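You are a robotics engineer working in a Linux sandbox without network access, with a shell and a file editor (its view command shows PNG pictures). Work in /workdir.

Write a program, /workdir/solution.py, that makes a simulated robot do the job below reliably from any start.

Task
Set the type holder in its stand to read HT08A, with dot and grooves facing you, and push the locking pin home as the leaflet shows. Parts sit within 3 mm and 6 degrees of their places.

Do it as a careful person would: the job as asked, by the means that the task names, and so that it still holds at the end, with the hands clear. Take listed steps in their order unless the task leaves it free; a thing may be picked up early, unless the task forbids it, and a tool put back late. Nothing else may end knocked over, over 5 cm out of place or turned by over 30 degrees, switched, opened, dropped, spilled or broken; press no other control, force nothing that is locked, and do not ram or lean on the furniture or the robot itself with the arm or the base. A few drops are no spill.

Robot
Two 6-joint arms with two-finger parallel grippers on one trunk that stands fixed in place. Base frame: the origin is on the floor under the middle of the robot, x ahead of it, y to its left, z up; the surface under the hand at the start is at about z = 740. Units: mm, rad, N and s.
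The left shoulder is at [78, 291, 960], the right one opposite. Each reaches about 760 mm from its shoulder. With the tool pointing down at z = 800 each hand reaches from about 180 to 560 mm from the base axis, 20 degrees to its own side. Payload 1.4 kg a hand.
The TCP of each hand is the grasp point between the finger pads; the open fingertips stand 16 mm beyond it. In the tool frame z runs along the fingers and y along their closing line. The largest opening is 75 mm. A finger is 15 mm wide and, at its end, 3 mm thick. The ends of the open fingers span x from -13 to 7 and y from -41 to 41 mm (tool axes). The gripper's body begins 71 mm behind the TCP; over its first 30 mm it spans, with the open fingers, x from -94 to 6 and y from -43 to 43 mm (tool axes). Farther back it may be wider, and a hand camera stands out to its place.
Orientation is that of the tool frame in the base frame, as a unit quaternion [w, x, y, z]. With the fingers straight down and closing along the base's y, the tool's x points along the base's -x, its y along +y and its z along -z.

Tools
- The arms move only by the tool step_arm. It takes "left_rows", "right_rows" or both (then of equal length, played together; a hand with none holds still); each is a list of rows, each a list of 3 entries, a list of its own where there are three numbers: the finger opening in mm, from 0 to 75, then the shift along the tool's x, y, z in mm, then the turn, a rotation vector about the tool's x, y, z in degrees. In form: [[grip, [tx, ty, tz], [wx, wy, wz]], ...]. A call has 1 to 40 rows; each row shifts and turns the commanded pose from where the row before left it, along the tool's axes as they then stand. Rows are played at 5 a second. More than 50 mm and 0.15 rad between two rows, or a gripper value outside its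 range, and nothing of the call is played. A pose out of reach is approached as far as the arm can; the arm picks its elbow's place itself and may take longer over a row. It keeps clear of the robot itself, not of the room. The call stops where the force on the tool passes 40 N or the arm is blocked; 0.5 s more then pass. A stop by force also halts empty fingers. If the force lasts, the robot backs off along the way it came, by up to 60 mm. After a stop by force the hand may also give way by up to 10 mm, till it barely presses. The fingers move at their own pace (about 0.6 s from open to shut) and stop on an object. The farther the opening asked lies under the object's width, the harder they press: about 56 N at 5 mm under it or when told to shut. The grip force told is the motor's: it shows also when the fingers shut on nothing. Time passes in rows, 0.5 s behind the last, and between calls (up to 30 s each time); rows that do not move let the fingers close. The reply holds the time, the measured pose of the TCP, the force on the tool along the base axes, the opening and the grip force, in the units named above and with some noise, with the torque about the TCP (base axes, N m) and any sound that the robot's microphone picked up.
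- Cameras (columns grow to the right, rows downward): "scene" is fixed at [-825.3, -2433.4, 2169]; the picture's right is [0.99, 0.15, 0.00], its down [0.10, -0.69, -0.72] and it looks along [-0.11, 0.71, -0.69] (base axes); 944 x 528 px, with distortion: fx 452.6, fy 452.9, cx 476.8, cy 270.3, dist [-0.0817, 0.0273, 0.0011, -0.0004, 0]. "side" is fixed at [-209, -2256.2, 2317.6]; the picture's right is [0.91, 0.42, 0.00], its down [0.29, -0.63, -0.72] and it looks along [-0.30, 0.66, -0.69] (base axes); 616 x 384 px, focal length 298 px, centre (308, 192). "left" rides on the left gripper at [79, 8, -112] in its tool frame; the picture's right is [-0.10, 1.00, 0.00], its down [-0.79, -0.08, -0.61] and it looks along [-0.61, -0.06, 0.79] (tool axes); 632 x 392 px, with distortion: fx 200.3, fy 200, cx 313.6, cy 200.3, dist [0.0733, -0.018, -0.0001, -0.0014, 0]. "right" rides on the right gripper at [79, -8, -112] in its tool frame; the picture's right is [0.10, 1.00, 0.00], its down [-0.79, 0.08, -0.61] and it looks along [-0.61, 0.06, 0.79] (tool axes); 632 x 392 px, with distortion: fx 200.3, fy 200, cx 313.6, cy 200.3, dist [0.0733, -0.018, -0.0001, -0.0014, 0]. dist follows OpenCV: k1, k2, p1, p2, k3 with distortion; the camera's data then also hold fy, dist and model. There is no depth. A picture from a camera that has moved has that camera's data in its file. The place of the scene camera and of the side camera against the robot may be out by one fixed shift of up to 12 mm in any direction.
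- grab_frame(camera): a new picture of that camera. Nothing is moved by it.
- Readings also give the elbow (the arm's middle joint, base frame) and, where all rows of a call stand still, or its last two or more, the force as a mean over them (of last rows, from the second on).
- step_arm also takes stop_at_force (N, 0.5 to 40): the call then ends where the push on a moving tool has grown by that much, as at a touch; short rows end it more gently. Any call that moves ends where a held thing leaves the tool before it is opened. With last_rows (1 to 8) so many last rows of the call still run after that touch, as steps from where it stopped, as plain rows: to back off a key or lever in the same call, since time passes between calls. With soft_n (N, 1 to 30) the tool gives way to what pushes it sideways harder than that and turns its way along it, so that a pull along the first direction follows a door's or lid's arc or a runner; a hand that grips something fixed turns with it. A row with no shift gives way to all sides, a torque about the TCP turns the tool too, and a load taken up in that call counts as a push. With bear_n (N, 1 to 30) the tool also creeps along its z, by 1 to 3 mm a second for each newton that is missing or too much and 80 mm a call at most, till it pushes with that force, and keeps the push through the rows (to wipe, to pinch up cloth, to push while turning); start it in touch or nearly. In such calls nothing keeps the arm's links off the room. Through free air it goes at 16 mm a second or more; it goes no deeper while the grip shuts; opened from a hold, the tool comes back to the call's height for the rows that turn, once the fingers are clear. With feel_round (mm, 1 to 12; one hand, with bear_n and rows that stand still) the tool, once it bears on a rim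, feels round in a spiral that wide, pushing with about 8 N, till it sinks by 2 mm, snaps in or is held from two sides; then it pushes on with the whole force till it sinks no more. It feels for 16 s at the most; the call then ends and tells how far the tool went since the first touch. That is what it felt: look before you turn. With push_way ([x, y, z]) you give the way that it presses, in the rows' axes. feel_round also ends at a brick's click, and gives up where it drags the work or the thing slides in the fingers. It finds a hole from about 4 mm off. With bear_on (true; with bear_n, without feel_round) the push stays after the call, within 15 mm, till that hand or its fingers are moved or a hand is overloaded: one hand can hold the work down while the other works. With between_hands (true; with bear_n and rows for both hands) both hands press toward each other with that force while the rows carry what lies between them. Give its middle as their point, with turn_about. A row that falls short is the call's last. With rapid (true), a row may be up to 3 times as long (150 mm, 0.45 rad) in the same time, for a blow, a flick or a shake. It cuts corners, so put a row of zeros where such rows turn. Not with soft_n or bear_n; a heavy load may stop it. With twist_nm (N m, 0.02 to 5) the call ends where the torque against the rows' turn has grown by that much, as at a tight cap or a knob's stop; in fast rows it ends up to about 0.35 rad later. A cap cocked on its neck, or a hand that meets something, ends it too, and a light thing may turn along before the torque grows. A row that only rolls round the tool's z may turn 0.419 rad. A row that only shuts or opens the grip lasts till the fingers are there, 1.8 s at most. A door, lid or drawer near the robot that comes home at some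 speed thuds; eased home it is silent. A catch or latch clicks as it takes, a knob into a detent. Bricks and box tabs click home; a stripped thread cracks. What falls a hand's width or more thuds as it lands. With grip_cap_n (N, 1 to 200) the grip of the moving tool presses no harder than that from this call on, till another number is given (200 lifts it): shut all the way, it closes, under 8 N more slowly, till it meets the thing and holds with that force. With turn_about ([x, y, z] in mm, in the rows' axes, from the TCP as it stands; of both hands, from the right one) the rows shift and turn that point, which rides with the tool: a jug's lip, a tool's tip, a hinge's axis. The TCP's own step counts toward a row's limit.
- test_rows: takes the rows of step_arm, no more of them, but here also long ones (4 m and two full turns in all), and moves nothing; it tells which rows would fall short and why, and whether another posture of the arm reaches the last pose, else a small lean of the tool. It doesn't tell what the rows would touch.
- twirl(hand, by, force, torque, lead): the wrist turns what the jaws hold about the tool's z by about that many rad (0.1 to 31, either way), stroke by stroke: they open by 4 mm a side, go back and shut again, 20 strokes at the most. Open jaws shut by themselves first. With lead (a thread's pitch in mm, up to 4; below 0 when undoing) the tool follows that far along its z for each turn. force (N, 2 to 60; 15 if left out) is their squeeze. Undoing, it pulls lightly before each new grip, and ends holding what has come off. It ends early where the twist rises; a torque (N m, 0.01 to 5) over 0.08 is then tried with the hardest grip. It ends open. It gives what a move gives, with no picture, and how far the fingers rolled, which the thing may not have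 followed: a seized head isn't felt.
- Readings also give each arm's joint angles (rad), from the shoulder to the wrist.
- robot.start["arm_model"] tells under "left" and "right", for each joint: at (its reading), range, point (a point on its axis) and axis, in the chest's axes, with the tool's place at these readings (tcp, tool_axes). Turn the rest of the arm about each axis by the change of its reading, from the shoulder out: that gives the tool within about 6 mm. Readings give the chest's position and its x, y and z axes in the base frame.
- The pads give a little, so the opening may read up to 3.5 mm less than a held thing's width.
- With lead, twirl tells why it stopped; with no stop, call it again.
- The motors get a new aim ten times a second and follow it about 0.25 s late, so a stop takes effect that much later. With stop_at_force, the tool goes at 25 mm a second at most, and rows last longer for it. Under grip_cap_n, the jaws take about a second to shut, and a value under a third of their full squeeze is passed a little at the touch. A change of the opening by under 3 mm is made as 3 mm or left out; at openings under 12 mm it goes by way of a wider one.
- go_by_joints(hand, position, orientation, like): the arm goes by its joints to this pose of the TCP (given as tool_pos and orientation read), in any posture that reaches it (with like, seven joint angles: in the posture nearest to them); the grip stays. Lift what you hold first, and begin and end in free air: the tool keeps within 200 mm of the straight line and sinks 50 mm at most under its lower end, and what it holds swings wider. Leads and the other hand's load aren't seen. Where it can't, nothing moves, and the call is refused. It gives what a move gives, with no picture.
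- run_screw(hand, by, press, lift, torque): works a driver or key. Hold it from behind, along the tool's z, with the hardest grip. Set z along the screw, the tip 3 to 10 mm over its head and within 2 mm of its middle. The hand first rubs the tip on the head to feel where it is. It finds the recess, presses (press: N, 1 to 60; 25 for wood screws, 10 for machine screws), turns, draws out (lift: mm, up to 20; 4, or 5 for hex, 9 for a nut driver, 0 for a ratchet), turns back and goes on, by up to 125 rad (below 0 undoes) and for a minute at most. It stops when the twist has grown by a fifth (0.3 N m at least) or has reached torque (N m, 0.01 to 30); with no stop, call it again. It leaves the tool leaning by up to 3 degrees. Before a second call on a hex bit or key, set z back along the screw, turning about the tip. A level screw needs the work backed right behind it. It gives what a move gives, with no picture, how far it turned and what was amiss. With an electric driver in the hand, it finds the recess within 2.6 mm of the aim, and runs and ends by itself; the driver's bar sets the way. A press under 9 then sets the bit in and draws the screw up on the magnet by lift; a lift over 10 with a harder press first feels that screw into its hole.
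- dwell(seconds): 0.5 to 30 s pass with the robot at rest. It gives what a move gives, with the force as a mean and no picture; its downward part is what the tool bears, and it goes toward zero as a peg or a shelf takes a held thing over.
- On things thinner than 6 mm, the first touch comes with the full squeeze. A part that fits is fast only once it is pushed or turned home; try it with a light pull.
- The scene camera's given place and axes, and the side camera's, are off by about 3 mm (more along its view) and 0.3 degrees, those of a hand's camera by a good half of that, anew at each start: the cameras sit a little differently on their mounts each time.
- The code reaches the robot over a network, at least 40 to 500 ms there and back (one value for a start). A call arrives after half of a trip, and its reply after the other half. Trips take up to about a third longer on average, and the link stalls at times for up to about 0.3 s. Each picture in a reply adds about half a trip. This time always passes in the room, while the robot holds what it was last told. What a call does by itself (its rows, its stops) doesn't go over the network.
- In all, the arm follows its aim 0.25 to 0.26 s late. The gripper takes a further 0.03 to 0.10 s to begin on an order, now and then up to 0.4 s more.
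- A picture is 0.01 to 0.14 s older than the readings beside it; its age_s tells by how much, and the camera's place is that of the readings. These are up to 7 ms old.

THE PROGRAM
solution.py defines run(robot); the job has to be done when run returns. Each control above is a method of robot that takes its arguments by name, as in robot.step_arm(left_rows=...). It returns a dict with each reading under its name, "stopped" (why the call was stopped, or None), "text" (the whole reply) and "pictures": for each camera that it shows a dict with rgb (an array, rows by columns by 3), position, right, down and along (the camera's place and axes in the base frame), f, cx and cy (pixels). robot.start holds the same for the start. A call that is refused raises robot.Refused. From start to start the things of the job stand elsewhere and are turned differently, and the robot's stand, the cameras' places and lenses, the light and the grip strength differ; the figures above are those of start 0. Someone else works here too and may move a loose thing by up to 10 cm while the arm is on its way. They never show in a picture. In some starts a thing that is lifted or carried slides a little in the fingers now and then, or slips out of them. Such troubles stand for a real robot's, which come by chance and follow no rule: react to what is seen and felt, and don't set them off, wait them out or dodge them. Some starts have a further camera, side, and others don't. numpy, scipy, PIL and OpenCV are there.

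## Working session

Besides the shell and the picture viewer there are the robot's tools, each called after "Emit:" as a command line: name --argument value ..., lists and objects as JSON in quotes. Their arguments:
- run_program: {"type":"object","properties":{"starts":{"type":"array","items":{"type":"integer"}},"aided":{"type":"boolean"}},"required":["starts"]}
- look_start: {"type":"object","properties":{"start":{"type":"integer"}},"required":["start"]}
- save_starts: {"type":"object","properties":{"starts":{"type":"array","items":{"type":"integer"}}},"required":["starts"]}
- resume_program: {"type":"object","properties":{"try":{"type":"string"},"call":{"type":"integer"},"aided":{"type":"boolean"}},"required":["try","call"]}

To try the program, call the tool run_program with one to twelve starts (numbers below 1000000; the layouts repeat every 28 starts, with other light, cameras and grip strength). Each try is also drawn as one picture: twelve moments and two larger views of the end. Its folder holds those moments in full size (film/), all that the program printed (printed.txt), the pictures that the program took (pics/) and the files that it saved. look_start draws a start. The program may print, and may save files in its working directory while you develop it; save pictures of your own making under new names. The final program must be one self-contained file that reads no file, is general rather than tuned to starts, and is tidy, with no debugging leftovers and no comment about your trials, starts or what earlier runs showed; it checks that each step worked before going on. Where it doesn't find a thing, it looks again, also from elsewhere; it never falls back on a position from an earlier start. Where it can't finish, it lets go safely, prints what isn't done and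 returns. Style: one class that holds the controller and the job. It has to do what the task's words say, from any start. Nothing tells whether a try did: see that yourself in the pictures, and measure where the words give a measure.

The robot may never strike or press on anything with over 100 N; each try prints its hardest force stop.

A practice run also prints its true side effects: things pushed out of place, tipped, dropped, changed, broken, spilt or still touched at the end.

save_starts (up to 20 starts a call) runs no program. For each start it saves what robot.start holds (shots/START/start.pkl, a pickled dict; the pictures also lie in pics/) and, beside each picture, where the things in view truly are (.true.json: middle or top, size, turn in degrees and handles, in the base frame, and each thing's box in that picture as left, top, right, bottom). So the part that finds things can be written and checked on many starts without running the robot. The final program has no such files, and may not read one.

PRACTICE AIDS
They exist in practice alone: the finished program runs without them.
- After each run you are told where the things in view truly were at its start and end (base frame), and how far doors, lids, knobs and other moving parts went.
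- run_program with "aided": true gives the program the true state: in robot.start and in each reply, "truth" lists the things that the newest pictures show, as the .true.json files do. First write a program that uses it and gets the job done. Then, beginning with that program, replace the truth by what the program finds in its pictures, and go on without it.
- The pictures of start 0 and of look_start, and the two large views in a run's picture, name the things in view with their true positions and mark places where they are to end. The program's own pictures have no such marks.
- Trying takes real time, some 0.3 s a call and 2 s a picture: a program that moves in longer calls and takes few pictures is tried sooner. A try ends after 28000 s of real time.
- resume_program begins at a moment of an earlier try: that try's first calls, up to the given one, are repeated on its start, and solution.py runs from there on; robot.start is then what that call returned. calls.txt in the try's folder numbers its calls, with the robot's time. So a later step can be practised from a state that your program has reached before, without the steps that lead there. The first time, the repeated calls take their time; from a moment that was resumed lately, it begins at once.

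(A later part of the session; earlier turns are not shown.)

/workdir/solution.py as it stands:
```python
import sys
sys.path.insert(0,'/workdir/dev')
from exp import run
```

```bash
cd /workdir; wc -l src/*.py; cat src/q_job.py
```

```text
   195 src/a_geom.py
   178 src/b_cam.py
   127 src/c_hand.py
   259 src/d_shape.py
   257 src/e_room.py
   148 src/f_read.py
    88 src/g_hold.py
   294 src/m_ctrl.py
   148 src/n_find.py
    95 src/p_plan.py
   250 src/q_job.py
  2039 total

    # ------------------------------------------------------------ handling

    def check_place(self, hand, thing):
        """Makes sure from the hand's camera that a part still lies where it was."""
        view, before = self.look(hand), thing.pose
        refit(thing, [view], spread((2, 2, 0.4), (0.4, 0.4, 3)), across_view(view, before[:3, 3], 3) * [1, 1, 0],
              self.others(thing), reaches=(3, 2, 1.5, 1.5), wobble=0.2)
        if thing.samples < 25:
            thing.pose = before
        elif thing.agreement < 0.33 or norm(thing.pose[:3, 3] - before[:3, 3]) > 5:
            self.lose(thing)
            raise Trouble(f"the {title(thing.name)} is not where it was")

    def pick(self, thing, step):
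        hand, arm = step.hand, self.arms[step.hand]
        tool = thing.pose @ step.grasp
        self.move(hand, self.raised(hand, tool, way_up(tool)), [tool])
        self.check_place(hand, thing)
        arm.grip = step.opening
        self.straight(hand, moved(thing.pose @ step.grasp, 28 * way_up(tool)), 14)
        self.check_place(hand, thing)
        tool = thing.pose @ step.grasp
        self.straight(hand, moved(tool, 3 * way_up(tool)), 6)
        self.settle(hand, moved(tool, 3 * way_up(tool)))
        self.straight(hand, tool, 2)
        self.set_grip(hand, 0)
        arm.held, thing.grip = thing, inv(step.grasp)
        self.check_hold(hand)
        self.rise(hand)
        self.check_hold(hand)

    def check_hold(self, hand):
        thing = self.arms[hand].held
        if not -3.5 < self.opening(hand) - thing.shape.width < 1.5:
            self.arms[hand].held = None
            self.lose(thing)
            raise Trouble(f"the {title(thing.name)} is not in the grip")

    def lose(self, thing):
        self.last_seen[thing.name] = thing.pose[:3, 3]
        self.forget(thing)

    def two_views(self, hand, points, axis, anchored):
        """Pictures from this hand and, from across its line of sight, from the other."""
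        eye = unit((self.tool(hand) @ self.arms[hand].mount)[:3, 3] - np.mean(points, axis=0))
        across = self.look_at(other_hand(hand), points, lambda sights: np.abs(np.cross(eye, sights) @ axis))
        views = [self.look(hand)] + ([across] if across else [])
        held = [arm.held for arm in self.arms.values() if arm.held]
        for view in views:
            if anchored:
                before = view.pose
                view.agreement = anchor(view, self.fixed, self.others(*self.fixed) + held)
                view.pose = view.pose if view.agreement > 0.25 else before
        return views

    def measure_grip(self, hand, points, axis, anchored, anew=True):
        """Finds how the part sits in the hand; if anchored, the arm's own error at the stand is counted in."""
        thing = self.arms[hand].held
        self.check_hold(hand)
        views, others, shape = self.two_views(hand, points, axis, anchored), self.others(), detailed(thing)
        tool = views[0].pose @ inv(true_mount(self.arms[hand]))
        poses, prior = [tool @ thing.grip], spread((1, 0.5, 1), (0.5, 1, 0.5), tool)
        if anew:
            x, z, pitch = lattice(np.arange(-10, 11, 2), np.arange(-10, 11, 2), np.arange(-30, 31, 3)).T
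            slid = tool @ shift(x, 0, z + PAD) @ ry(pitch) @ shift(z=-PAD) @ thing.grip
            poses += list(distinct(slid, edge_score(shape.sketch, slid, views, 1), 3, shape.boxes[0], 6))
            prior = spread((3, 0.7, 3), (0.7, 4, 0.7), tool)
        fits = [refit(Record(shape=shape, pose=pose), views, prior, others=others, wobble=0.3 if anchored else 0.8,
                      reaches=(4, 3, 2, 2, 1.5, 1.5)[0 if anew else 2:]) for pose in poses]
        best = max(fits, key=lambda fit: fit.agreement + 0.08 * (fit is fits[0]))
        thing.pose, thing.agreement = best.pose, best.agreement
        thing.grip = inv(tool) @ best.pose
        return inv(self.tool(hand)) @ best.pose

    def let_go(self, hand):
        arm = self.arms[hand]
        thing, arm.held = arm.held, None
        self.set_grip(hand, thing.shape.width + 9)
        self.rise(hand)
        self.set_grip(hand, 75)

    def set_down(self, hand, thing, rest):
        self.move(hand, self.raised(hand, rest @ inv(thing.grip)), [rest @ inv(thing.grip)])
        self.straight(hand, shift(z=25) @ rest @ inv(thing.grip), 12)
        self.measure_grip(hand, [apply(thing.pose, thing.shape.centre) - 10 * EZ], EZ, False)
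        tool = rest @ inv(thing.grip)
        if not self.access(hand, thing, rest, inv(thing.grip)[None])[0][0] < np.inf:
            return self.rise(hand)
        self.straight(hand, shift(z=3) @ tool, 6)
        self.settle(hand, shift(z=3) @ tool)
        self.follow(hand, between(shift(z=3) @ tool, shift(z=-1) @ tool, 4),
                    np.outer(np.arange(4) > 1, -thing.shape.weight * EZ))
        self.let_go(hand)
        thing.pose = rest

    def lead_in(self, hand, thing, seat, grip):
        """Leans the part into the hole's mouth, rubs it to the far wall, sets it upright and lowers it.

        Gives whether it went in."""
        def tool(height, aside=0.0, lean=0.0):
            return seat_pose(seat, height, aside, lean) @ inv(grip)

        def lead(*stops):
            """A stop holds the rows to it, height, aside, lean, press, sideways force and that force's turn."""
            rows = np.vstack([np.linspace(a[1:], b[1:], b[0] + 1)[1:] for a, b in zip(stops, stops[1:])])
            forces = rows[:, 4:5] * (rz(rows[:, 5])[:, :3, :3] @ unit(seat.low)) - np.outer(rows[:, 3], EZ)
            self.follow(hand, [tool(*row[:3]) for row in rows], forces @ seat.hole[:3, :3].T, apply(grip @ seat.foot, seat.low))
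            return apply(inv(seat.hole) @ self.tool(hand) @ grip @ seat.foot, seat.low) - seat.low

        arm, bias, lean, press, slide = self.arms[hand], -seat.bias, seat.lean, seat.press, seat.slide
        self.straight(hand, tool(3, bias, lean), 2)
        self.settle(hand, tool(3, bias, lean), 0.7)
        rim = lead((0, 3, bias, lean, 0, 0, 0), (4, -2, bias, lean, press, 0, 0), (1, -2, bias, lean, press, 0, 0))[2] - seat.dip
        arm.goal = solve_joints(arm, tool(rim, bias, lean))[0]
        rubbing = [(3, rim, 0, lean, 0, slide, turn) for turn in (0, seat.rub, -seat.rub, seat.rub, -seat.rub, 0)]
        upright, entered = (8, rim - 3, 0, 0, press, slide / 2, 0), (3, -11, 0, 0, press, slide / 4, 0)
        lead((0, rim, bias, lean, 0, 0, 0), *rubbing)
        at = lead(rubbing[-1], upright)
        if at[2] > -2 or norm(at[:2]) > 7 or lead(upright, entered)[2] > -6.5:
            return False
        depths = np.linspace(seat.least, seat.depth, 9)
        room = self.clearance(hand, [tool(-depth) for depth in depths], apart=[thing])
        depth = depths[np.flatnonzero(np.r_[room[1:] < 1.5, True])[0]]
        push = seat.push if depth == seat.depth else press
        lead(entered, (int(depth / 4), -depth, 0, 0, press, 0, 0), (3, -depth, 0, 0, push, 0, 0))
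        return True

    def insert(self, hand, thing, seat):
        axis, mouth, grip = seat.hole[:3, 2], seat.hole[:3, 3], thing.grip

        def tool(height, aside=0.0, lean=seat.lean):
            return seat_pose(seat, height, aside, lean) @ inv(grip)

        self.move(hand, self.raised(hand, tool(seat.hover, 2)), [tool(0), tool(-seat.least, 0, 0)])
        for height, aside in ((seat.hover, 2), (6, -seat.bias / 2)):
            self.straight(hand, tool(height, aside), 8)
            grip = self.measure_grip(hand, [mouth + 2 * axis, apply(thing.pose @ seat.foot, -EZ)], axis, True,
                                     height == seat.hover)
            if not self.seating(hand, thing, seat, inv(grip)[None])[0] < np.inf:
                return self.rise(hand)
        self.give_way(hand, [tool(0), tool(-seat.least, 0, 0), shift(z=50) @ tool(0, 0, 0)])
        if not self.lead_in(hand, thing, seat, grip):
            self.straight(hand, tool(seat.hover), 6)
            raise Trouble(f"the {title(thing.name)} didn't go in")
        self.follow(hand, [self.tool(hand)], -thing.shape.weight * EZ)
        self.let_go(hand)
        self.check_seat(hand, thing, seat)

    def check_seat(self, hand, thing, seat):
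        """Measures how far the part stands out of its seat."""
        axis, home = seat.hole[:3, 2], seat_pose(seat, -seat.depth)
        thing.pose = home
        end = apply(home, thing.shape.skin)
        views = self.two_views(hand, [seat.hole[:3, 3] + axis * (np.max((end - seat.hole[:3, 3]) @ axis) + 1)], axis, True)
        refit(thing, views, spread((0.7, 0.7, 4), 1.2, seat.hole), np.outer(np.arange(-1, seat.depth + 3, 0.7), axis),
              self.others(thing), reaches=(2, 2, 1.5, 1.5), wobble=0.3)
        thing.proud = (thing.pose[:3, 3] - home[:3, 3]) @ axis
        if thing.agreement < 0.33:
            self.lose(thing)
            raise Trouble(f"the {title(thing.name)} isn't seen in its place")
        if thing.proud < 1.8:
            self.fixed.append(thing)

    # ------------------------------------------------------------ the job

    def seats(self, name):
        if name == "holder":
            return holder_seats(self.stand)
        return pin_seats(self.parts["holder"]) if name == "pin" else type_seats(self.parts["holder"], WORD.index(name))

    def carry(self, thing, seats=()):
        """One carry of a part towards its seat or, without one, to an open place."""
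        step = self.plan(thing, seats)
        if step is None:
            raise Trouble(f"no way to grip the {title(thing.name)}")
        if not self.holding(thing):
            self.pick(thing, step)
        if step.seat:
            self.insert(step.hand, thing, step.seat)
        else:
            self.set_down(step.hand, thing, step.rest)

    def done(self, name):
        return any(thing is self.parts.get(name) for thing in self.fixed)

    def unread(self):
        return [thing for thing in self.things if thing.shape is TYPE and self.parts.get(thing.name) is not thing]

    def find(self, name):
        """One more effort to find a part: where it was last seen, among unread types, or all over the table."""
        shape = {"holder": HOLDER, "pin": PIN}.get(name, TYPE)
        unread = self.unread() if shape is TYPE else []
        fresh = [thing for thing in unread if not hasattr(thing, "inspected")]
        loose = [thing for thing in unread if thing.pose[2, 3] < TABLE + 19 or set(LETTERS) - set(WORD) <= set(self.parts)]
        if name in self.last_seen:
            point = self.last_seen.pop(name)
            near = norm(VOXELS[:, :2] - point[:2]).reshape(GRID)[..., 0] < 190
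            self.search(shape, self.look_round(point), self.area & near)
        elif fresh:
            self.inspect(max(fresh, key=merit))
        elif loose:
            thing = max(loose, key=merit)
            del thing.inspected
            self.carry(thing)
        else:
            self.surveys += 1
            self.search(shape, self.survey(20 * (-1) ** self.surveys), self.area)

    def advance(self, name):
        """The next thing to be done for a part."""
        thing = self.parts.get(name)
        for arm in self.arms.values():
            if arm.held and arm.held is not thing:
                return self.carry(arm.held)
        if thing is None:
            return self.find(name)
        if not thing.sure and not self.holding(thing) and not self.inspect(thing):
            return self.carry(thing) if self.parts.get(name) is thing else None
        return self.carry(thing, self.seats(name))

    def recover(self):
        """Brings both hands up clear, open unless they still hold a part."""
        for hand, arm in self.arms.items():
            try:
                if arm.held:
                    self.check_hold(hand)
                    self.rise(hand)
            except Trouble as trouble:
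                print(trouble)
            if not arm.held and arm.grip < 75:
                self.set_grip(hand, max(arm.grip, 24, self.opening(hand) + 9))
                self.rise(hand)
                self.set_grip(hand, 75)

    def work(self):
        if self.room is None:
            self.take_stock()
        for name in ("holder", *WORD, "pin"):
            for _ in range(14):
                if not self.done(name):
                    try:
                        self.advance(name)
                    except Trouble as trouble:
                        print(trouble)
                        self.recover()
            if not self.done(name):
                raise Trouble(f"the {title(name)} is not in its place")
        for hand in HANDS:
            self.park(hand)
```

```bash
cd /workdir; cat dev/exp.py; cat dev/build.py; cat dev/todo.py; cat dev/ins.py; cat L
```

```text
from dbg import *
import traceback
class Counted:
    def __init__(s,r,n=0): s.r=r; s.start=r.start; s.n=n; s.Refused=r.Refused; s.T={}
    def __getattr__(s,n):
        def f(**kw):
            s.n+=1; o=getattr(s.r,n)(**kw); s.last=o
            if n=='grab_frame' and o.get('truth'): s.T={NAMES.get(t['name'],t['name']):t for t in o['truth']}
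            if n=='test_rows' and ('short' in o['text'] and 'no row' not in o['text'].lower()): print('   test_rows',o['text'][:200].replace(chr(10),' | '))
            if o.get('stopped'): print('   !! stopped',o['stopped'],'call',s.n)
            return o
        return f
def f1(v): return np.array2string(np.asarray(v,float),precision=1,separator=' ')
class X(TypeSetter):
    def say(s,*a): print(f'[{s.robot.n} t{s.reply["clock"]:.0f}]',*a,file=LOG,flush=True)
    def advance(s,name):
        s.ck(name); return super().advance(name)
    def ck(s,name):
        r=s.robot; s.robot=None; s.n0=r.n; rep=s.reply; s.reply={k:v for k,v in rep.items() if k not in('pictures','truth')}
        dump(s,f'/workdir/dev/ck/run/{os.getcwd().split("start")[-1]}_{rep["clock"]:.1f}.pkl'); s.robot=r
        s.say('== CK',name)
    def take_stock(s):
        super().take_stock(); s.say('stock',' '.join(f'{n}:{t.agreement:.2f}'+('' if t.sure else '?') for n,t in s.parts.items()),'unread',len(s.unread()),'stand',ps(s.stand.pose))
    def plan(s,T,seats):
        p=super().plan(T,seats)
        if p: s.say('plan',T.name,p.hand,f'c{p.cost:.1f} o{p.opening:.0f}',gdesc(p.grasp),f'low {f1(p.seat.low)}' if p.seat else 'rest '+ps(p.rest))
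        return p
    def shot(s,tag,views,things,centre=None):
        grid([draw(v,things,size=400,centre=centre or things[0],pad=22,others=s.others(*things)) for v in views],3,f'{s.robot.n:03d}_{tag}.png')
    def check_place(s,hand,T):
        b=T.pose
        try: super().check_place(hand,T)
        finally: s.say('  place',f'a{T.agreement:.2f} n{T.samples:.0f}',f1(twist_between(b,T.pose)*[1,1,1,57,57,57]))
    def look(s,hand): s.__class__.seen=super().look(hand); return s.seen
    def two_views(s,*a):
        V=super().two_views(*a); X.V=V
        if len(V)<2: s.say('  ONE VIEW'); s.keep('oneview',a)
        return V
    def keep(s,tag,extra=None):
        r=s.robot; s.robot=None; s.reply={k:v for k,v in s.reply.items() if k not in('pictures','truth')}
        dump((s,extra),f'{r.n:03d}_{tag}.pkl'); s.robot=r
    def measure_grip(s,hand,points,axis,anchored,*a):
        T=s.arms[hand].held; b=T.grip; g=super().measure_grip(hand,points,axis,anchored,*a)
        s.say('  grip',f'w{s.opening(hand)} a{T.agreement:.2f}','anch',[round(float(getattr(v,'agreement',0)),2) for v in X.V],'slip',f1(twist_between(b,T.grip)*[1,1,1,57,57,57]),'corr',f1(twist_between(T.grip,g)*[1,1,1,57,57,57]))
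        T.pose=s.tool(hand)@g; s.shot('grip',X.V,[T]+(s.fixed if anchored else [])); return g
    seat=None
    def play(s,hand,aims):
        try: super().play(hand,aims)
        except Trouble: s.say('PLAY',ps(aims[-1]),s.reply['stopped'],[l for l in s.reply['text'].split(chr(10)) if 'reach' in l],s.arm_gap(hand,[s.tool(hand)])); raise
    def follow(s,hand,poses,force=np.zeros(3),*a,**k):
        super().follow(hand,poses,force,*a,**k); T=s.arms[hand].held
        if X.seat and T and np.any(force):
            g=sys._getframe(2).f_locals.get('grip',T.grip); P=inv(X.seat.hole)@s.tool(hand)@g@X.seat.foot
            X.stages.append(f1(apply(P,X.seat.low)-X.seat.low)+f'{np.array(s.reply[hand+"_ft_force"])@X.seat.hole[:3,2]:.0f}')
    def lead_in(s,hand,T,seat,grip):
        X.stages=[]; X.seat=seat; ok=None
        try: ok=super().lead_in(hand,T,seat,grip); return ok
        finally: s.say('  lead',ok,' '.join(X.stages).replace('  ',' ').replace('[ ','[')); X.seat=None
    def check_seat(s,hand,T,seat):
        try: super().check_seat(hand,T,seat)
        finally:
            t=s.robot.T.get(T.name); s.say('  seat',f'a{T.agreement:.2f} proud {getattr(T,"proud",99):.1f}',f1(twist_between(seat_pose(seat,-seat.depth),T.pose)*[1,1,1,57,57,57]),t and (t['centre'],t['yaw'],t['tilt']))
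            s.shot('seat',X.V,[T]+[o for o in s.fixed if o is not T])
def run(robot):
    global T0,LOG; T0=time.time(); LOG=open('log.txt','w'); out=sys.stdout; sys.stdout=LOG
    if robot.start.get('clock',0)>0:
        F=glob.glob(f'/workdir/dev/ck/run/{os.getcwd().split("start")[-1]}_*.pkl'); c=robot.start['clock']; gap=lambda f:abs(float(f.split('_')[-1][:-4])-c)
        best=min(map(gap,F)); f=max([f for f in F if gap(f)<best+1.5],key=os.path.getmtime); print('resume',c,f)
        j=undump(f); j.robot=Counted(robot,j.n0); j.note(robot.start); [a.masks.clear() for a in j.arms.values()]
    else: j=X(Counted(robot))
    try: exec(open('/workdir/dev/todo.py').read(),{**globals(),'j':j})
    except Exception: traceback.print_exc(file=sys.stdout)
    j.say('end',round(time.time()-T0)); sys.stdout=out
import glob,sys
src=''.join(open(f).read() for f in sorted(glob.glob('/workdir/src/[a-z]_*.py')))
open('/workdir/dev/sol.py','w').write(src)
if 'final' in sys.argv: open('/workdir/solution.py','w').write(src)
NAME='A'; CASES=[(1,dict(dip=1)),(0,dict(dip=1))]; ERRS=((0,0,0),(1.3,1.3,1),(-1.3,-1.3,1),(1.3,-1.3,1),(-1.3,1.3,1),(1.3,1.3,-1),(-1.3,-1.3,-1),(1.3,-1.3,-1),(-1.3,1.3,-1))
exec(open('/workdir/dev/ins.py').read())
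T=j.parts[NAME]; seats=j.seats(NAME); st=j.plan(T,seats); j.pick(T,st); hand=st.hand; seat=st.seat
axis,mouth,grip=seat.hole[:3,2],seat.hole[:3,3],T.grip
j.move(hand,j.raised(hand,seat_pose(seat,seat.hover,2,seat.lean)@inv(grip)))
for k,par in CASES:
  seat=seats[k]; seat.__dict__.update(par); lean=seat.lean; print(seat.low,par)
  for h,aside in ((seat.hover,2),(6,-1.7)):
    j.straight(hand,seat_pose(seat,h,aside,lean)@inv(grip),8); grip=TypeSetter.measure_grip(j,hand,[mouth+2*axis,apply(T.pose@seat.foot,-EZ)],axis,True,h==seat.hover)
  for e in ERRS:
    j.lead_in(hand,T,seat,grip@shift(*e))
    j.follow(hand,[j.tool(hand)]); j.straight(hand,seat_pose(seat,8,0,0)@inv(grip),8); j.straight(hand,seat_pose(seat,8,-1,lean)@inv(grip),10)
#!/bin/bash
cd /workdir; d=runs/$(ls runs | tail -1); [ -n "$1" ] && [ "$1" != "-" ] && d=$(ls -d runs/$(printf %03d $1)_*); echo $d; cut -c1-200 $d/log.txt | grep -v '^ *[~^]*$' | grep -E "${2:-.}"
```

```bash
cd /workdir; cat src/m_ctrl.py src/g_hold.py src/p_plan.py
```

```text
# ---------------------------------------------------------------- the robot and its job

STIFFNESS = np.array([300, 380, 340, 23, 27, 20.0])  # N m / rad
FRICTION = np.radians([0.06, 0.28, 0.14, 0.38, 0.40, 0.42])
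CRUISE = 825.0  # the lowest point of a hand and its load in travel
PARKED = {"left": leaning(290, 335, 950), "right": leaning(310, -370, 950)}
OUTLOOKS = leaning(0, 0, 0, *lattice(range(-180, 180, 20), range(-45, 31, 15), (-25, 0, 25)).T)
SIGHTS = unit([(0, 0, 1), (0, -0.4, 1), (0.7, -0.2, 1), (-0.7, -0.2, 1)])  # in a camera's frame
SURVEY = {"left": [(260, 290, 900, -10, 0, -30), (360, 320, 900, -80, -5, -15), (520, 290, 890, -100, -15, 10),
                   (540, 180, 900, -120, -5, 30), (350, 100, 910, -130, -30, 20), (490, 40, 890, -130, 10, 5),
                   (230, 70, 930, 0, 15, 20), (510, 30, 900, 70, -25, -25), (470, 340, 890, 80, 20, 10),
                   (280, 220, 900, 110, -25, 15), (270, 260, 950, 80, 5, -35)],
          "right": [(350, -200, 900, -90, -30, 15), (230, -10, 950, -20, 20, 25), (440, -220, 890, -80, 25, -5),
                    (420, 60, 900, -40, -25, 10), (280, -90, 900, 100, -25, -5), (520, 30, 900, 120, -20, -25),
                    (430, -210, 890, 100, 35, 5), (540, -130, 920, 130, 0, -30), (240, -210, 960, 90, 30, -5)]}


class Trouble(Exception):
    """A step that did not work."""


def other_hand(hand):
    return HANDS[hand == "left"]


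class TypeSetter:
    """Drives both arms and does the job."""

    def __init__(self, robot):
        self.robot = robot
        self.reply = robot.start
        self.things, self.fixed, self.parts, self.last_seen = [], [], {}, {}
        self.stand = self.area = self.room = None
        self.surveys = 0
        self.arms = {hand: arm_geometry(robot.start["arm_model"][hand]) for hand in HANDS}
        for hand, arm in self.arms.items():
            picture = robot.start["pictures"][hand]
            tool = robot.start["arm_model"][hand]
            arm.aim = axes_frame(tool["tool_axes"], np.array(tool["tcp"]) + SHOULDER_Z * EZ)
            arm.mount = inv(arm.aim) @ camera_pose(picture)
            arm.lens = lens_of(picture)
            arm.q = arm.goal = solve_joints(arm, arm.aim)[0]
            arm.errors, arm.lag, arm.slack, arm.trim = np.zeros(24), np.zeros(6), np.zeros(6), np.zeros(6)
            arm.grip, arm.hue, arm.held, arm.masks = 75.0, None, None, {}

    # ------------------------------------------------------------ readings

    def note(self, reply):
        self.reply = reply
        for hand, arm in self.arms.items():
            q = solve_joints(arm, read_pose(reply, hand))[0]
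            moved = np.abs(q - arm.q) > 0.003
            arm.lag = np.where(moved, np.sign(q - arm.q), arm.lag)
            arm.q = q
            if arm.held:
                arm.held.pose = self.tool(hand) @ arm.held.grip
        return reply

    def frames(self, hand):
        """Where the links and the tool truly are."""
        arm = self.arms[hand]
        return link_frames(arm, arm.q + joint_error(arm, gravity_load(link_frames(arm, arm.q)), arm.lag))

    def tool(self, hand):
        return self.frames(hand)[6]

    def motor_angles(self, hand, pose):
        """The joint readings at which the tool truly has this pose."""
        arm = self.arms[hand]
        q = solve_joints(arm, pose)[0]
        return q - joint_error(arm, gravity_load(link_frames(arm, q)), arm.lag)

    def opening(self, hand):
        return self.reply[hand + "_width"]

    def holding(self, thing):
        return next((hand for hand in HANDS if self.arms[hand].held is thing), None)

    def clear_pixels(self, hand, view):
        """Where the robot itself is not in a camera's picture."""
        arm, other, width = self.arms[hand], other_hand(hand), round(self.opening(hand))
        if width not in arm.masks:
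            arm.masks[width] = own_hand_mask(arm.lens, true_mount(arm), width)
        return 1 - (arm.masks[width] | other_arm_mask(view, self.frames(other), self.opening(other)))

    def look(self, hand):
        arm = self.arms[hand]
        picture = self.robot.grab_frame(camera=hand)["pictures"][hand]
        q = solve_joints(arm, camera_pose(picture) @ inv(arm.mount))[0]
        view = Record(hand=hand, rgb=picture["rgb"], lens=arm.lens, q=q, lag=arm.lag, scatter=np.zeros(6),
                      load=gravity_load(link_frames(arm, q)))
        place_view(arm, view)
        view.clear = self.clear_pixels(hand, view)
        add_colours(view)
        add_edges(view)
        if arm.hue is not None:
            mark_table(view, arm.hue)
        return view

    # ------------------------------------------------------------ room to move

    def others(self, *apart):
        """The known things but these and those in the hands."""
        return [thing for thing in self.things if not self.holding(thing) and all(thing is not t for t in apart)]

    def distance(self, P, apart=()):
        """How far points are from the table, the trunk and all that stands on the table."""
        d = P[..., 2] - TALLEST if self.room is None else room_distance(self.room, P)
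        near = P[..., 0] < 230
        d[near] = np.minimum(d[near], box_distance(P[near], TRUNK))
        low = P[..., 2] < TALLEST + 50
        P, gap = P[low], d[low]
        for thing in self.others(*apart):
            near = np.sum((P - thing.pose[:3, 3]) ** 2, axis=1) < (thing.shape.radius + 30) ** 2
            gap[near] = np.minimum(gap[near], box_distance(apply(inv(thing.pose), P[near]), thing.shape.boxes))
        d[low] = gap
        return d

    def body(self, hand, poses, opening, load):
        """Points of the hand, its load and the forearm at each tool pose, and the room to allow round each."""
        points, room = hand_points(round(self.opening(hand) if opening is None else opening))
        if load is not None:
            points, room = np.vstack([points, load]), np.r_[room, np.zeros(len(load))]
        beads, radii = arm_beads(link_frames(self.arms[hand], solve_joints(self.arms[hand], poses)[0]))
        return np.concatenate([apply(poses, points), beads[:, 5:]], axis=1), np.r_[room, radii[5:]]

    def clearance(self, hand, poses, opening=None, load=None, apart=()):
        """The room that an arm has at each tool pose; load holds points that ride in the tool."""
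        P, room = self.body(hand, np.asarray(poses), opening, load)
        return np.min(self.distance(P, apart) - room, axis=1)

    def arm_gap(self, hand, poses):
        """The room between the arms with one of them at each tool pose."""
        other = other_hand(hand)
        P, room = self.body(hand, np.asarray(poses), None, self.load(hand))
        some = (np.arange(len(room)) % 5 == 0) | (room > 10)
        P, frames = P[:, some], self.frames(other)
        centres, sizes = arm_beads(frames)
        gap = np.minimum(box_distance(apply(inv(frames[6]), P), HAND_OUTLINE),
                         np.min(norm(P[:, :, None] - centres) - sizes, axis=2) - 20)
        held = self.arms[other].held
        if held:
            gap = np.minimum(gap, box_distance(apply(inv(held.pose), P), held.shape.boxes))
        return np.min(gap - room[some], axis=1) - 10

    def freedom(self, hand, poses):
        return np.minimum(self.clearance(hand, poses, load=self.load(hand)), self.arm_gap(hand, poses))

    def load(self, hand):
        held = self.arms[hand].held
        return None if held is None else apply(held.grip, held.shape.skin)

    def joint_line(self, hand, A, B, stride=32.0):
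        """Tool poses from A to B with all joints moving evenly."""
        arm = self.arms[hand]
        a, b = solve_joints(arm, np.array([A, B]))[0]
        poses = tool_pose(arm, np.linspace(a, b, 21))
        pace = max(norm(np.diff(poses[:, :3, 3], axis=0)).max() / stride,
                   angle_between(poses[1:], poses[:-1]).max() / (stride * 0.19))
        return list(tool_pose(arm, np.linspace(a, b, int(20 * pace) + 2)[1:]))

    def route(self, hand, goal):
        """Stops on a free way to the goal, or None."""
        start = self.tool(hand)
        ends = np.array([start, goal])
        least = np.minimum(self.freedom(hand, ends) - 1.5, 15)
        tried = {}

        def free(A, B):
            key = A.tobytes() + B.tobytes()
            if key not in tried:
                poses = np.array(self.joint_line(hand, A, B, 14.0))
                gone = norm(poses[:, None, :3, 3] - ends[:, :3, 3])
                need = np.minimum((least + 0.15 * gone).min(axis=1), 15)
                tried[key] = np.all(self.freedom(hand, poses) >= need)
            return tried[key]

        def above(M):
            inward = unit((self.arms[hand].links[0] - M[:3, 3]) * [1, 1, 0])
            poses = [moved(M, up * EZ + back * inward) for up in (35, 70, 110, 160) for back in (0, 45, -45)]
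            return [M] + [pose for pose in poses if solve_joints(self.arms[hand], pose)[1] > 0.05]

        side = 1 if hand == "left" else -1
        hubs = [[]] + [[leaning(x, side * y, 960, -20 * side, 15)] for x, y in ((380, 220), (330, 330), (400, 80))]
        ways = [[start, A, *hub, B, goal] for hub in hubs for A in above(start) for B in above(goal)]
        ways.sort(key=lambda way: norm(np.diff(np.array(way)[:, :3, 3], axis=0)).sum() + 200 * len(way))
        for way in ways:
            if free(*way[:2]) and free(*way[-2:]) and all(free(A, B) for A, B in zip(way[1:-2], way[2:-1])):
                return way
        return None

    # ------------------------------------------------------------ motion

    def rows(self, hand, aims):
        """The rows that take the arm's aim through these poses, and where they leave it."""
        arm, rows = self.arms[hand], []
        end = arm.aim
        for aim in aims:
            count = int(max(norm(aim[:3, 3] - end[:3, 3]) / 45, angle_between(aim, end) / 8)) + 1
            for pose in between(end, aim, count):
                step = inv(end) @ pose
                move, turn = step[:3, 3].round(1), np.degrees(rotation_vector(step)).round(1)
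                rows.append([float(arm.grip), move.tolist(), turn.tolist()])
                end = end @ frame(rotation(np.radians(turn)), move)
        return rows, end

    def play(self, hand, aims):
        arm = self.arms[hand]
        rows, arm.aim = self.rows(hand, aims)
        for first in range(0, len(rows), 40):
            reply = self.note(self.robot.step_arm(**{hand + "_rows": rows[first:first + 40]}))
            if reply["stopped"] or "out of reach" in reply["text"]:
                arm.aim = read_pose(reply, hand)
                arm.slack, arm.trim = np.zeros(6), np.zeros(6)
                raise Trouble(f"the {hand} arm stopped short: {reply['stopped'] or 'out of reach'}")

    def follow(self, hand, poses, force=np.zeros(3), at=np.zeros(3), hold=2):
        """Moves through poses, with leads for friction, the load and a force (one, or one per pose) at a tool point."""
        arm, aims = self.arms[hand], []
        weight = arm.held.shape.weight if arm.held else 0.0
        for pose, push in zip(poses, np.broadcast_to(force, (len(poses), 3))):
            goal, margin = solve_joints(arm, pose)
            if margin < -0.3:
                raise Trouble(f"a place is out of the {hand} arm's reach")
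            arm.slack, arm.goal = np.clip(arm.slack + 2 * (goal - arm.goal), -FRICTION, FRICTION), goal
            q = self.motor_angles(hand, pose)
            frames = link_frames(arm, q)
            torque = (push @ jacobian(frames, apply(frames[6], at))[:3]
                      + weight * jacobian(frames, apply(frames[6], 15 * EZ))[2]) / 1000
            aims.append(tool_pose(arm, q + arm.slack + arm.trim + torque / STIFFNESS))
        self.play(hand, aims + aims[-1:] * hold)

    def straight(self, hand, pose, stride=12.0, **options):
        start = self.tool(hand)
        count = int(max(norm(pose[:3, 3] - start[:3, 3]), angle_between(start, pose) / 0.3) / stride) + 1
        self.follow(hand, between(start, pose, count), **options)

    def settle(self, hand, pose, within=0.9):
        arm = self.arms[hand]
        for _ in range(5):
            tool = self.tool(hand)
            if norm(tool[:3, 3] - pose[:3, 3]) < within and angle_between(tool, pose) < 0.6 * within:
                break
            short = self.motor_angles(hand, pose) - arm.q
            arm.slack = np.clip(arm.slack + 1.5 * short, -FRICTION, FRICTION)
            arm.trim = arm.trim + 0.5 * short
            self.follow(hand, [pose], hold=1)

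    def travel(self, hand, goal):
        """Goes by a free way, if there is one."""
        way = self.route(hand, goal) if self.arm_gap(hand, [goal])[0] > 0 else None
        if not way:
            return False
        poses = [pose for A, B in zip(way, way[1:]) if A is way[0] or not np.allclose(A, B)
                 for pose in self.joint_line(hand, A, B)]
        if self.arm_gap(hand, poses).min() < 50:
            aims = [tool_pose(self.arms[hand], self.motor_angles(hand, pose)) for pose in poses]
            if "would meet" in self.robot.test_rows(**{hand + "_rows": self.rows(hand, aims)[0][:40]})["text"]:
                return False
        self.follow(hand, poses, hold=3)
        return True

    def give_way(self, hand, poses):
        """Takes the other arm away if it is near these poses."""
        if self.arm_gap(hand, poses).min() < 30:
            self.park(other_hand(hand))

    def move(self, hand, goal, further=()):
        self.give_way(hand, [goal, *further])
        if not self.travel(hand, goal):
            self.park(other_hand(hand))
            if not self.travel(hand, goal):
                raise Trouble(f"no free way for the {hand} arm")

    def park(self, hand):
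        if norm(self.tool(hand)[:3, 3] - PARKED[hand][:3, 3]) > 30 and not self.travel(hand, PARKED[hand]):
            raise Trouble(f"no free way back for the {hand} arm")

    def raised(self, hand, tool, way=EZ):
        """The tool's pose drawn up to the height of travel, or as near to it as the arm reaches."""
        lowest = self.body(hand, tool[None], None, self.load(hand))[0][..., 2].min()
        poses = moved(tool, np.outer(np.linspace(0, max(CRUISE - lowest, 10) / way[2], 12), way))
        return poses[np.flatnonzero(np.r_[solve_joints(self.arms[hand], poses[1:])[1] < 0.03, True])[0]]

    def rise(self, hand):
        tool = self.tool(hand)
        high = self.raised(hand, tool, EZ if self.arms[hand].held else way_up(tool))
        self.follow(hand, [twisted(tool, twist_between(tool, high) * share) for share in np.linspace(0.2, 1, 9) ** 2])

    def set_grip(self, hand, opening):
        self.arms[hand].grip = opening
        self.play(hand, [self.arms[hand].aim])


# ---------------------------------------------------------------- ways to hold and seat the parts

PAD = 10.0  # from the TCP to the middle of a fingertip's pad
REGRASP = 5.0  # the cost of setting a part down to grip it anew
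HAND_CORNERS = np.insert(hand_points(30)[0][ConvexHull(hand_points(30)[0]).vertices], 3, 1, axis=1)
PAD_POINTS = np.array([(x, 0, z) for z in range(14, -14, -2) for x in range(6, -34, -2)
                       if x > np.interp(-z, -FINGER[:, 0], FINGER[:, 1])], float)


def grasps_on(box, turns, across, along, weight, centre):
    """Tool poses that pinch a box along the y axis of each turn, and what each costs for a weak hold."""
    x, z, pitch = lattice(across, along, np.arange(-180, 180, 10)).T
    tools = (shift(*box.mean(axis=0)) @ turns[:, None] @ shift(x, 0, z) @ ry(pitch) @ shift(z=-PAD)).reshape(-1, 4, 4)
    touching = box_distance(apply(tools, PAD_POINTS), box[None]) < 0
    tools, touching = tools[touching.sum(axis=1) > 16], touching[touching.sum(axis=1) > 16]
    share = touching / touching.sum(axis=1, keepdims=True)
    middle = share @ PAD_POINTS
    patch = np.sum(share * norm(PAD_POINTS - middle[:, None]), axis=1)
    lever = norm((apply(inv(tools), [centre])[:, 0] - middle)[:, ::2])
    return tools, (10 + 0.15 * weight * lever) / patch + 0.1 * np.abs(middle[:, 0] + 2)


def equip(shape, width, weight, centre, holds, rests):
    """Adds to a shape its grasps and its poses of rest on a table, with their costs."""
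    shape.width, shape.weight, shape.centre = width, weight, np.array(centre, float)
    shape.reach = norm(shape.skin - centre).max()
    shape.grasps, shape.costs = map(np.concatenate, zip(*[grasps_on(*hold, weight, centre) for hold in holds]))
    shape.rests = [(shift(z=-apply(turn, shape.skin)[:, 2].min()) @ turn @ shift(*-shape.centre * [1, 1, 0]), cost)
                   for turn, cost in rests]


equip(TYPE, 14.0, 0.6, (0, 0, 0),
      [(TYPE.boxes[0], rz((0, 90, 180, 270)), (-3, 0, 3), (-10, 0, 6, 11, 15, 18))],
      [(rx(0), 0), (rx(90), 2), (ry(90), 2)])
equip(HOLDER, 27.0, 4.6, (0, 0, -21),
      [(HOLDER.boxes[0], rz((0, 180)), (-30, -15, 0, 15, 30), (-5, 0, 4)),
       (HOLDER.boxes[0], rx((-90, 90)), (-36, -28, -20, 20, 28, 36), (-6, 0, 6))],
      [(rx(0), 0.5), (ry(90), 1), (ry(-90), 1)])
equip(PIN, 14.0, 0.4, (-12, 0, 0),
      [(PIN.boxes[1], (rx((-20, 0, 20))[:, None] @ rz((0, 180))).reshape(-1, 4, 4), (-3, 0, 3), (0, 2, 4))],
      [(ry(-2.9), 0)])
PIN.costs += 3 * norm(PIN.grasps[:, 0, :3] + [np.cos(0.45), 0, np.sin(0.45)])


def holder_seats(stand):
    """Ways to seat a part: the hole's mouth (z outward), the part's foot, and how the foot is led in."""
    return [Record(hole=stand.pose @ shift(z=SEAT), foot=shift(z=-HOLDER_HEIGHT), depth=39.0, least=39.0, cost=0.0,
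                   low=SHANK_RADIUS * way, lean=9.0, rub=50.0, dip=1.0, bias=3.0, hover=25.0, press=3.0, slide=4.0, push=8.0)
            for way in (EX, -EY)]


def type_seats(holder, slot):
    return [Record(hole=holder.pose @ shift((slot - 2) * SLOT_PITCH), foot=shift(z=-TYPE_HALF[2]), depth=SLOT_DEPTH,
                   least=8.0, cost=cost, low=np.array([7.0, back, 0]), lean=14.0, rub=50.0, dip=1.0, bias=3.5, hover=33.0,
                   press=2.5, slide=5.0, push=4.0) for back, cost in ((7, 0.0), (-7, 0.3))]


def pin_seats(holder):
    return [Record(hole=holder.pose @ shift(*PIN_HOLE) @ ry(90) @ rz(roll), foot=shift(-PIN_SHAFT) @ ry(90),
                   depth=PIN_SHAFT, least=PIN_SHAFT - 6, cost=0.0, low=0 * EX, lean=0.0, rub=50.0, dip=1.0, bias=0.0, hover=22.0,
                   press=2.0, slide=0.0, push=20.0) for roll in (0, -20, 20)]


def seat_pose(seat, height, aside=0.0, lean=0.0):
    """The part's pose with its foot so far out of the hole, moved and leaning towards its low point."""
    way = unit(seat.low)
    return (seat.hole @ shift(*(seat.low + aside * way + height * EZ))
            @ frame(rotation(np.cross(EZ, way) * np.radians(lean))) @ shift(*-seat.low) @ inv(seat.foot))


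def way_up(tools):
    """The steepest way up that the part between open fingers doesn't bar."""
    return unit(EZ - tools[..., :3, 1] * tools[..., 2:3, 1])


def moved(M, by):
    return shift(*np.moveaxis(by, -1, 0)) @ M


def crowding(room):
    """The cost of having only so much room."""
    return np.where(room > 1, 6 / (1 + np.maximum(room, 1)), np.inf)


def title(name):
    return f"type {name}" if len(name) == 1 else name

    # ------------------------------------------------------------ planning

    def effort(self, hand, tools, lift=35):
        """A quick guess of how awkward it is to come down to each tool pose; inf where it can't be done."""
        tilt = np.degrees(np.arccos(np.clip(-tools[:, 2, 2], -1, 1)))
        costs, some = np.full(len(tools), np.inf), np.flatnonzero(tilt < 62)
        some = some[(np.min(tools[some, 2] @ HAND_CORNERS.T, axis=1) > TABLE + 1)
                    & (np.max(tools[some, 1] @ HAND_CORNERS.T, axis=1) < self.room.wall - 12)]
        margin = solve_joints(self.arms[hand], np.array([tools[some], shift(z=lift) @ tools[some]]))[1].min(axis=0)
        costs[some] = np.where(margin > 0.08, (tilt[some] / 35) ** 2 + 0.1 / np.maximum(margin, 0.08), np.inf)
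        return costs

    def access(self, hand, thing, pose, grasps):
        """The cost of each grasp of a thing at a pose, and the opening to come with."""
        costs, openings = self.effort(hand, pose @ grasps), np.zeros(len(grasps))
        some = np.flatnonzero(np.isfinite(costs))
        tools, best = pose @ grasps[some], np.full(len(some), np.inf)
        for play, cost in ((16, 0), (8, 1.5)):
            opening, trying = round(thing.shape.width + play), np.flatnonzero(best > cost + 1)
            way = moved(tools[trying], np.array([0, 12, 30])[:, None, None] * way_up(tools[trying])).reshape(-1, 4, 4)
            room = self.clearance(hand, way, opening, apart=[thing])
            if thing.shape is HOLDER:
                room[box_distance(apply(inv(pose) @ way, hand_points(opening)[0][::3]), HOLDER.boxes).min(axis=1) < 3] = 0
            cost = cost + crowding(room.reshape(3, -1).min(axis=0))
            openings[some[trying[cost < best[trying]]]] = opening
            best[trying] = np.minimum(best[trying], cost)
        costs[some] += best
        return costs, openings

    def seating(self, hand, thing, seat, grasps):
        """The cost of seating a part with each grasp."""
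        stages = [seat_pose(seat, seat.hover, 0, seat.lean), seat_pose(seat, -1, 0, seat.lean),
                  seat_pose(seat, -seat.least), seat_pose(seat, -seat.depth)]
        costs = seat.cost + np.max([self.effort(hand, stage @ grasps, 0) for stage in stages[:3]], axis=0)
        some = np.flatnonzero(np.isfinite(costs))
        room = [self.clearance(hand, stage @ grasps[some], thing.shape.width + 4, apart=[thing]) for stage in stages]
        costs[some] += crowding(np.min(room[:3], axis=0)) + 1.0 * (room[3] < 1.5)
        return costs

    def resting_places(self, thing):
        """Poses in which a part could stand on open parts of the table, and their costs."""
        spots = lattice(range(240, 600, 20), range(-200, 400, 20), [TABLE + 7]).astype(float)
        radii, angles = np.arange(0, 105, 8), np.radians(np.arange(0, 360, 15))
        P = spots[:, None, None] + radii[:, None, None] * np.c_[np.cos(angles), np.sin(angles), 0 * angles]
        free = np.all((self.distance(P, [thing]) > 6) & at_voxels(self.room.table[..., None], P), axis=2)
        room = radii[np.cumprod(free, axis=1).sum(axis=1) - 1] * free[:, 0]
        costs = (120 / (room + 1.0) + norm(spots - thing.pose[:3, 3]) / 400 + norm(spots - self.stand.pose[:3, 3]) / 600
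                 + 9 * (room < thing.shape.reach + 12) + 9 * (norm(spots - self.stand.pose[:3, 3]) < 110))
        places = distinct(shift(*spots.T - 7 * EZ[:, None]), -costs, 8, np.zeros((1, 3)), 70)
        costs = costs[cKDTree(spots).query(places[:, :3, 3])[1]]
        rests = [(place @ rz(yaw) @ rest, near + cost) for place, near in zip(places, costs) if near < 9
                 for rest, cost in thing.shape.rests for yaw in range(0, 360, 45)]
        return np.array([pose for pose, _ in rests]).reshape(-1, 4, 4), np.array([cost for _, cost in rests])

    def plan(self, thing, seats):
        """The next carry of a part: to its seat, else to where it can be gripped anew. None if there is no way."""
        grasps, weak, bearer = thing.shape.grasps, thing.shape.costs, self.holding(thing)
        if bearer:
            grasps, weak = np.concatenate([grasps, [inv(thing.grip)]]), np.r_[weak, np.inf]
            start, openings = np.full((2, 2, len(grasps)), np.inf)
            start[HANDS.index(bearer), -1] = 0
        else:
            start, openings = np.swapaxes([self.access(hand, thing, thing.pose, grasps) for hand in HANDS], 0, 1)
            start += weak

        def carry(costs, **goal):
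            side, k = np.unravel_index(costs.argmin(), costs.shape)[-2:]
            return Record(hand=HANDS[side], grasp=grasps[k], opening=openings[side, k], cost=costs.min(), **goal)

        direct, finish = None, np.inf
        if seats:
            ways = np.array([[self.seating(hand, thing, seat, grasps) for hand in HANDS] for seat in seats])
            finish, k = ways.min(axis=0), np.min(start + ways, axis=(1, 2)).argmin()
            direct = carry(start + ways[k], seat=seats[k])
            if direct.cost < finish.min() + REGRASP:
                return direct
        rests, prices = self.resting_places(thing)
        efforts = np.array([[self.effort(hand, rest @ grasps) for hand in HANDS] for rest in rests]) + crowding(16)
        checked = []
        while len(rests) and len(checked) < 16:
            onward, worth = finish, prices
            for _ in range(3 if seats else 0):
                worth = prices + REGRASP + np.min(efforts + weak + onward, axis=(1, 2))
                onward = np.minimum(finish, np.min(efforts + worth[:, None, None], axis=0))
            costs = np.min(start + efforts, axis=(1, 2)) + worth
            costs[checked] -= 0.3 * len(checked)
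            k = costs.argmin()
            if not costs[k] < (direct.cost if direct else np.inf):
                break
            if k in checked:
                return carry(start + efforts[k] + worth[k], seat=None, rest=rests[k])
            efforts[k] = [self.access(hand, thing, rests[k], grasps)[0] for hand in HANDS]
            checked.append(k)
        return direct if direct and direct.cost < np.inf else None
```

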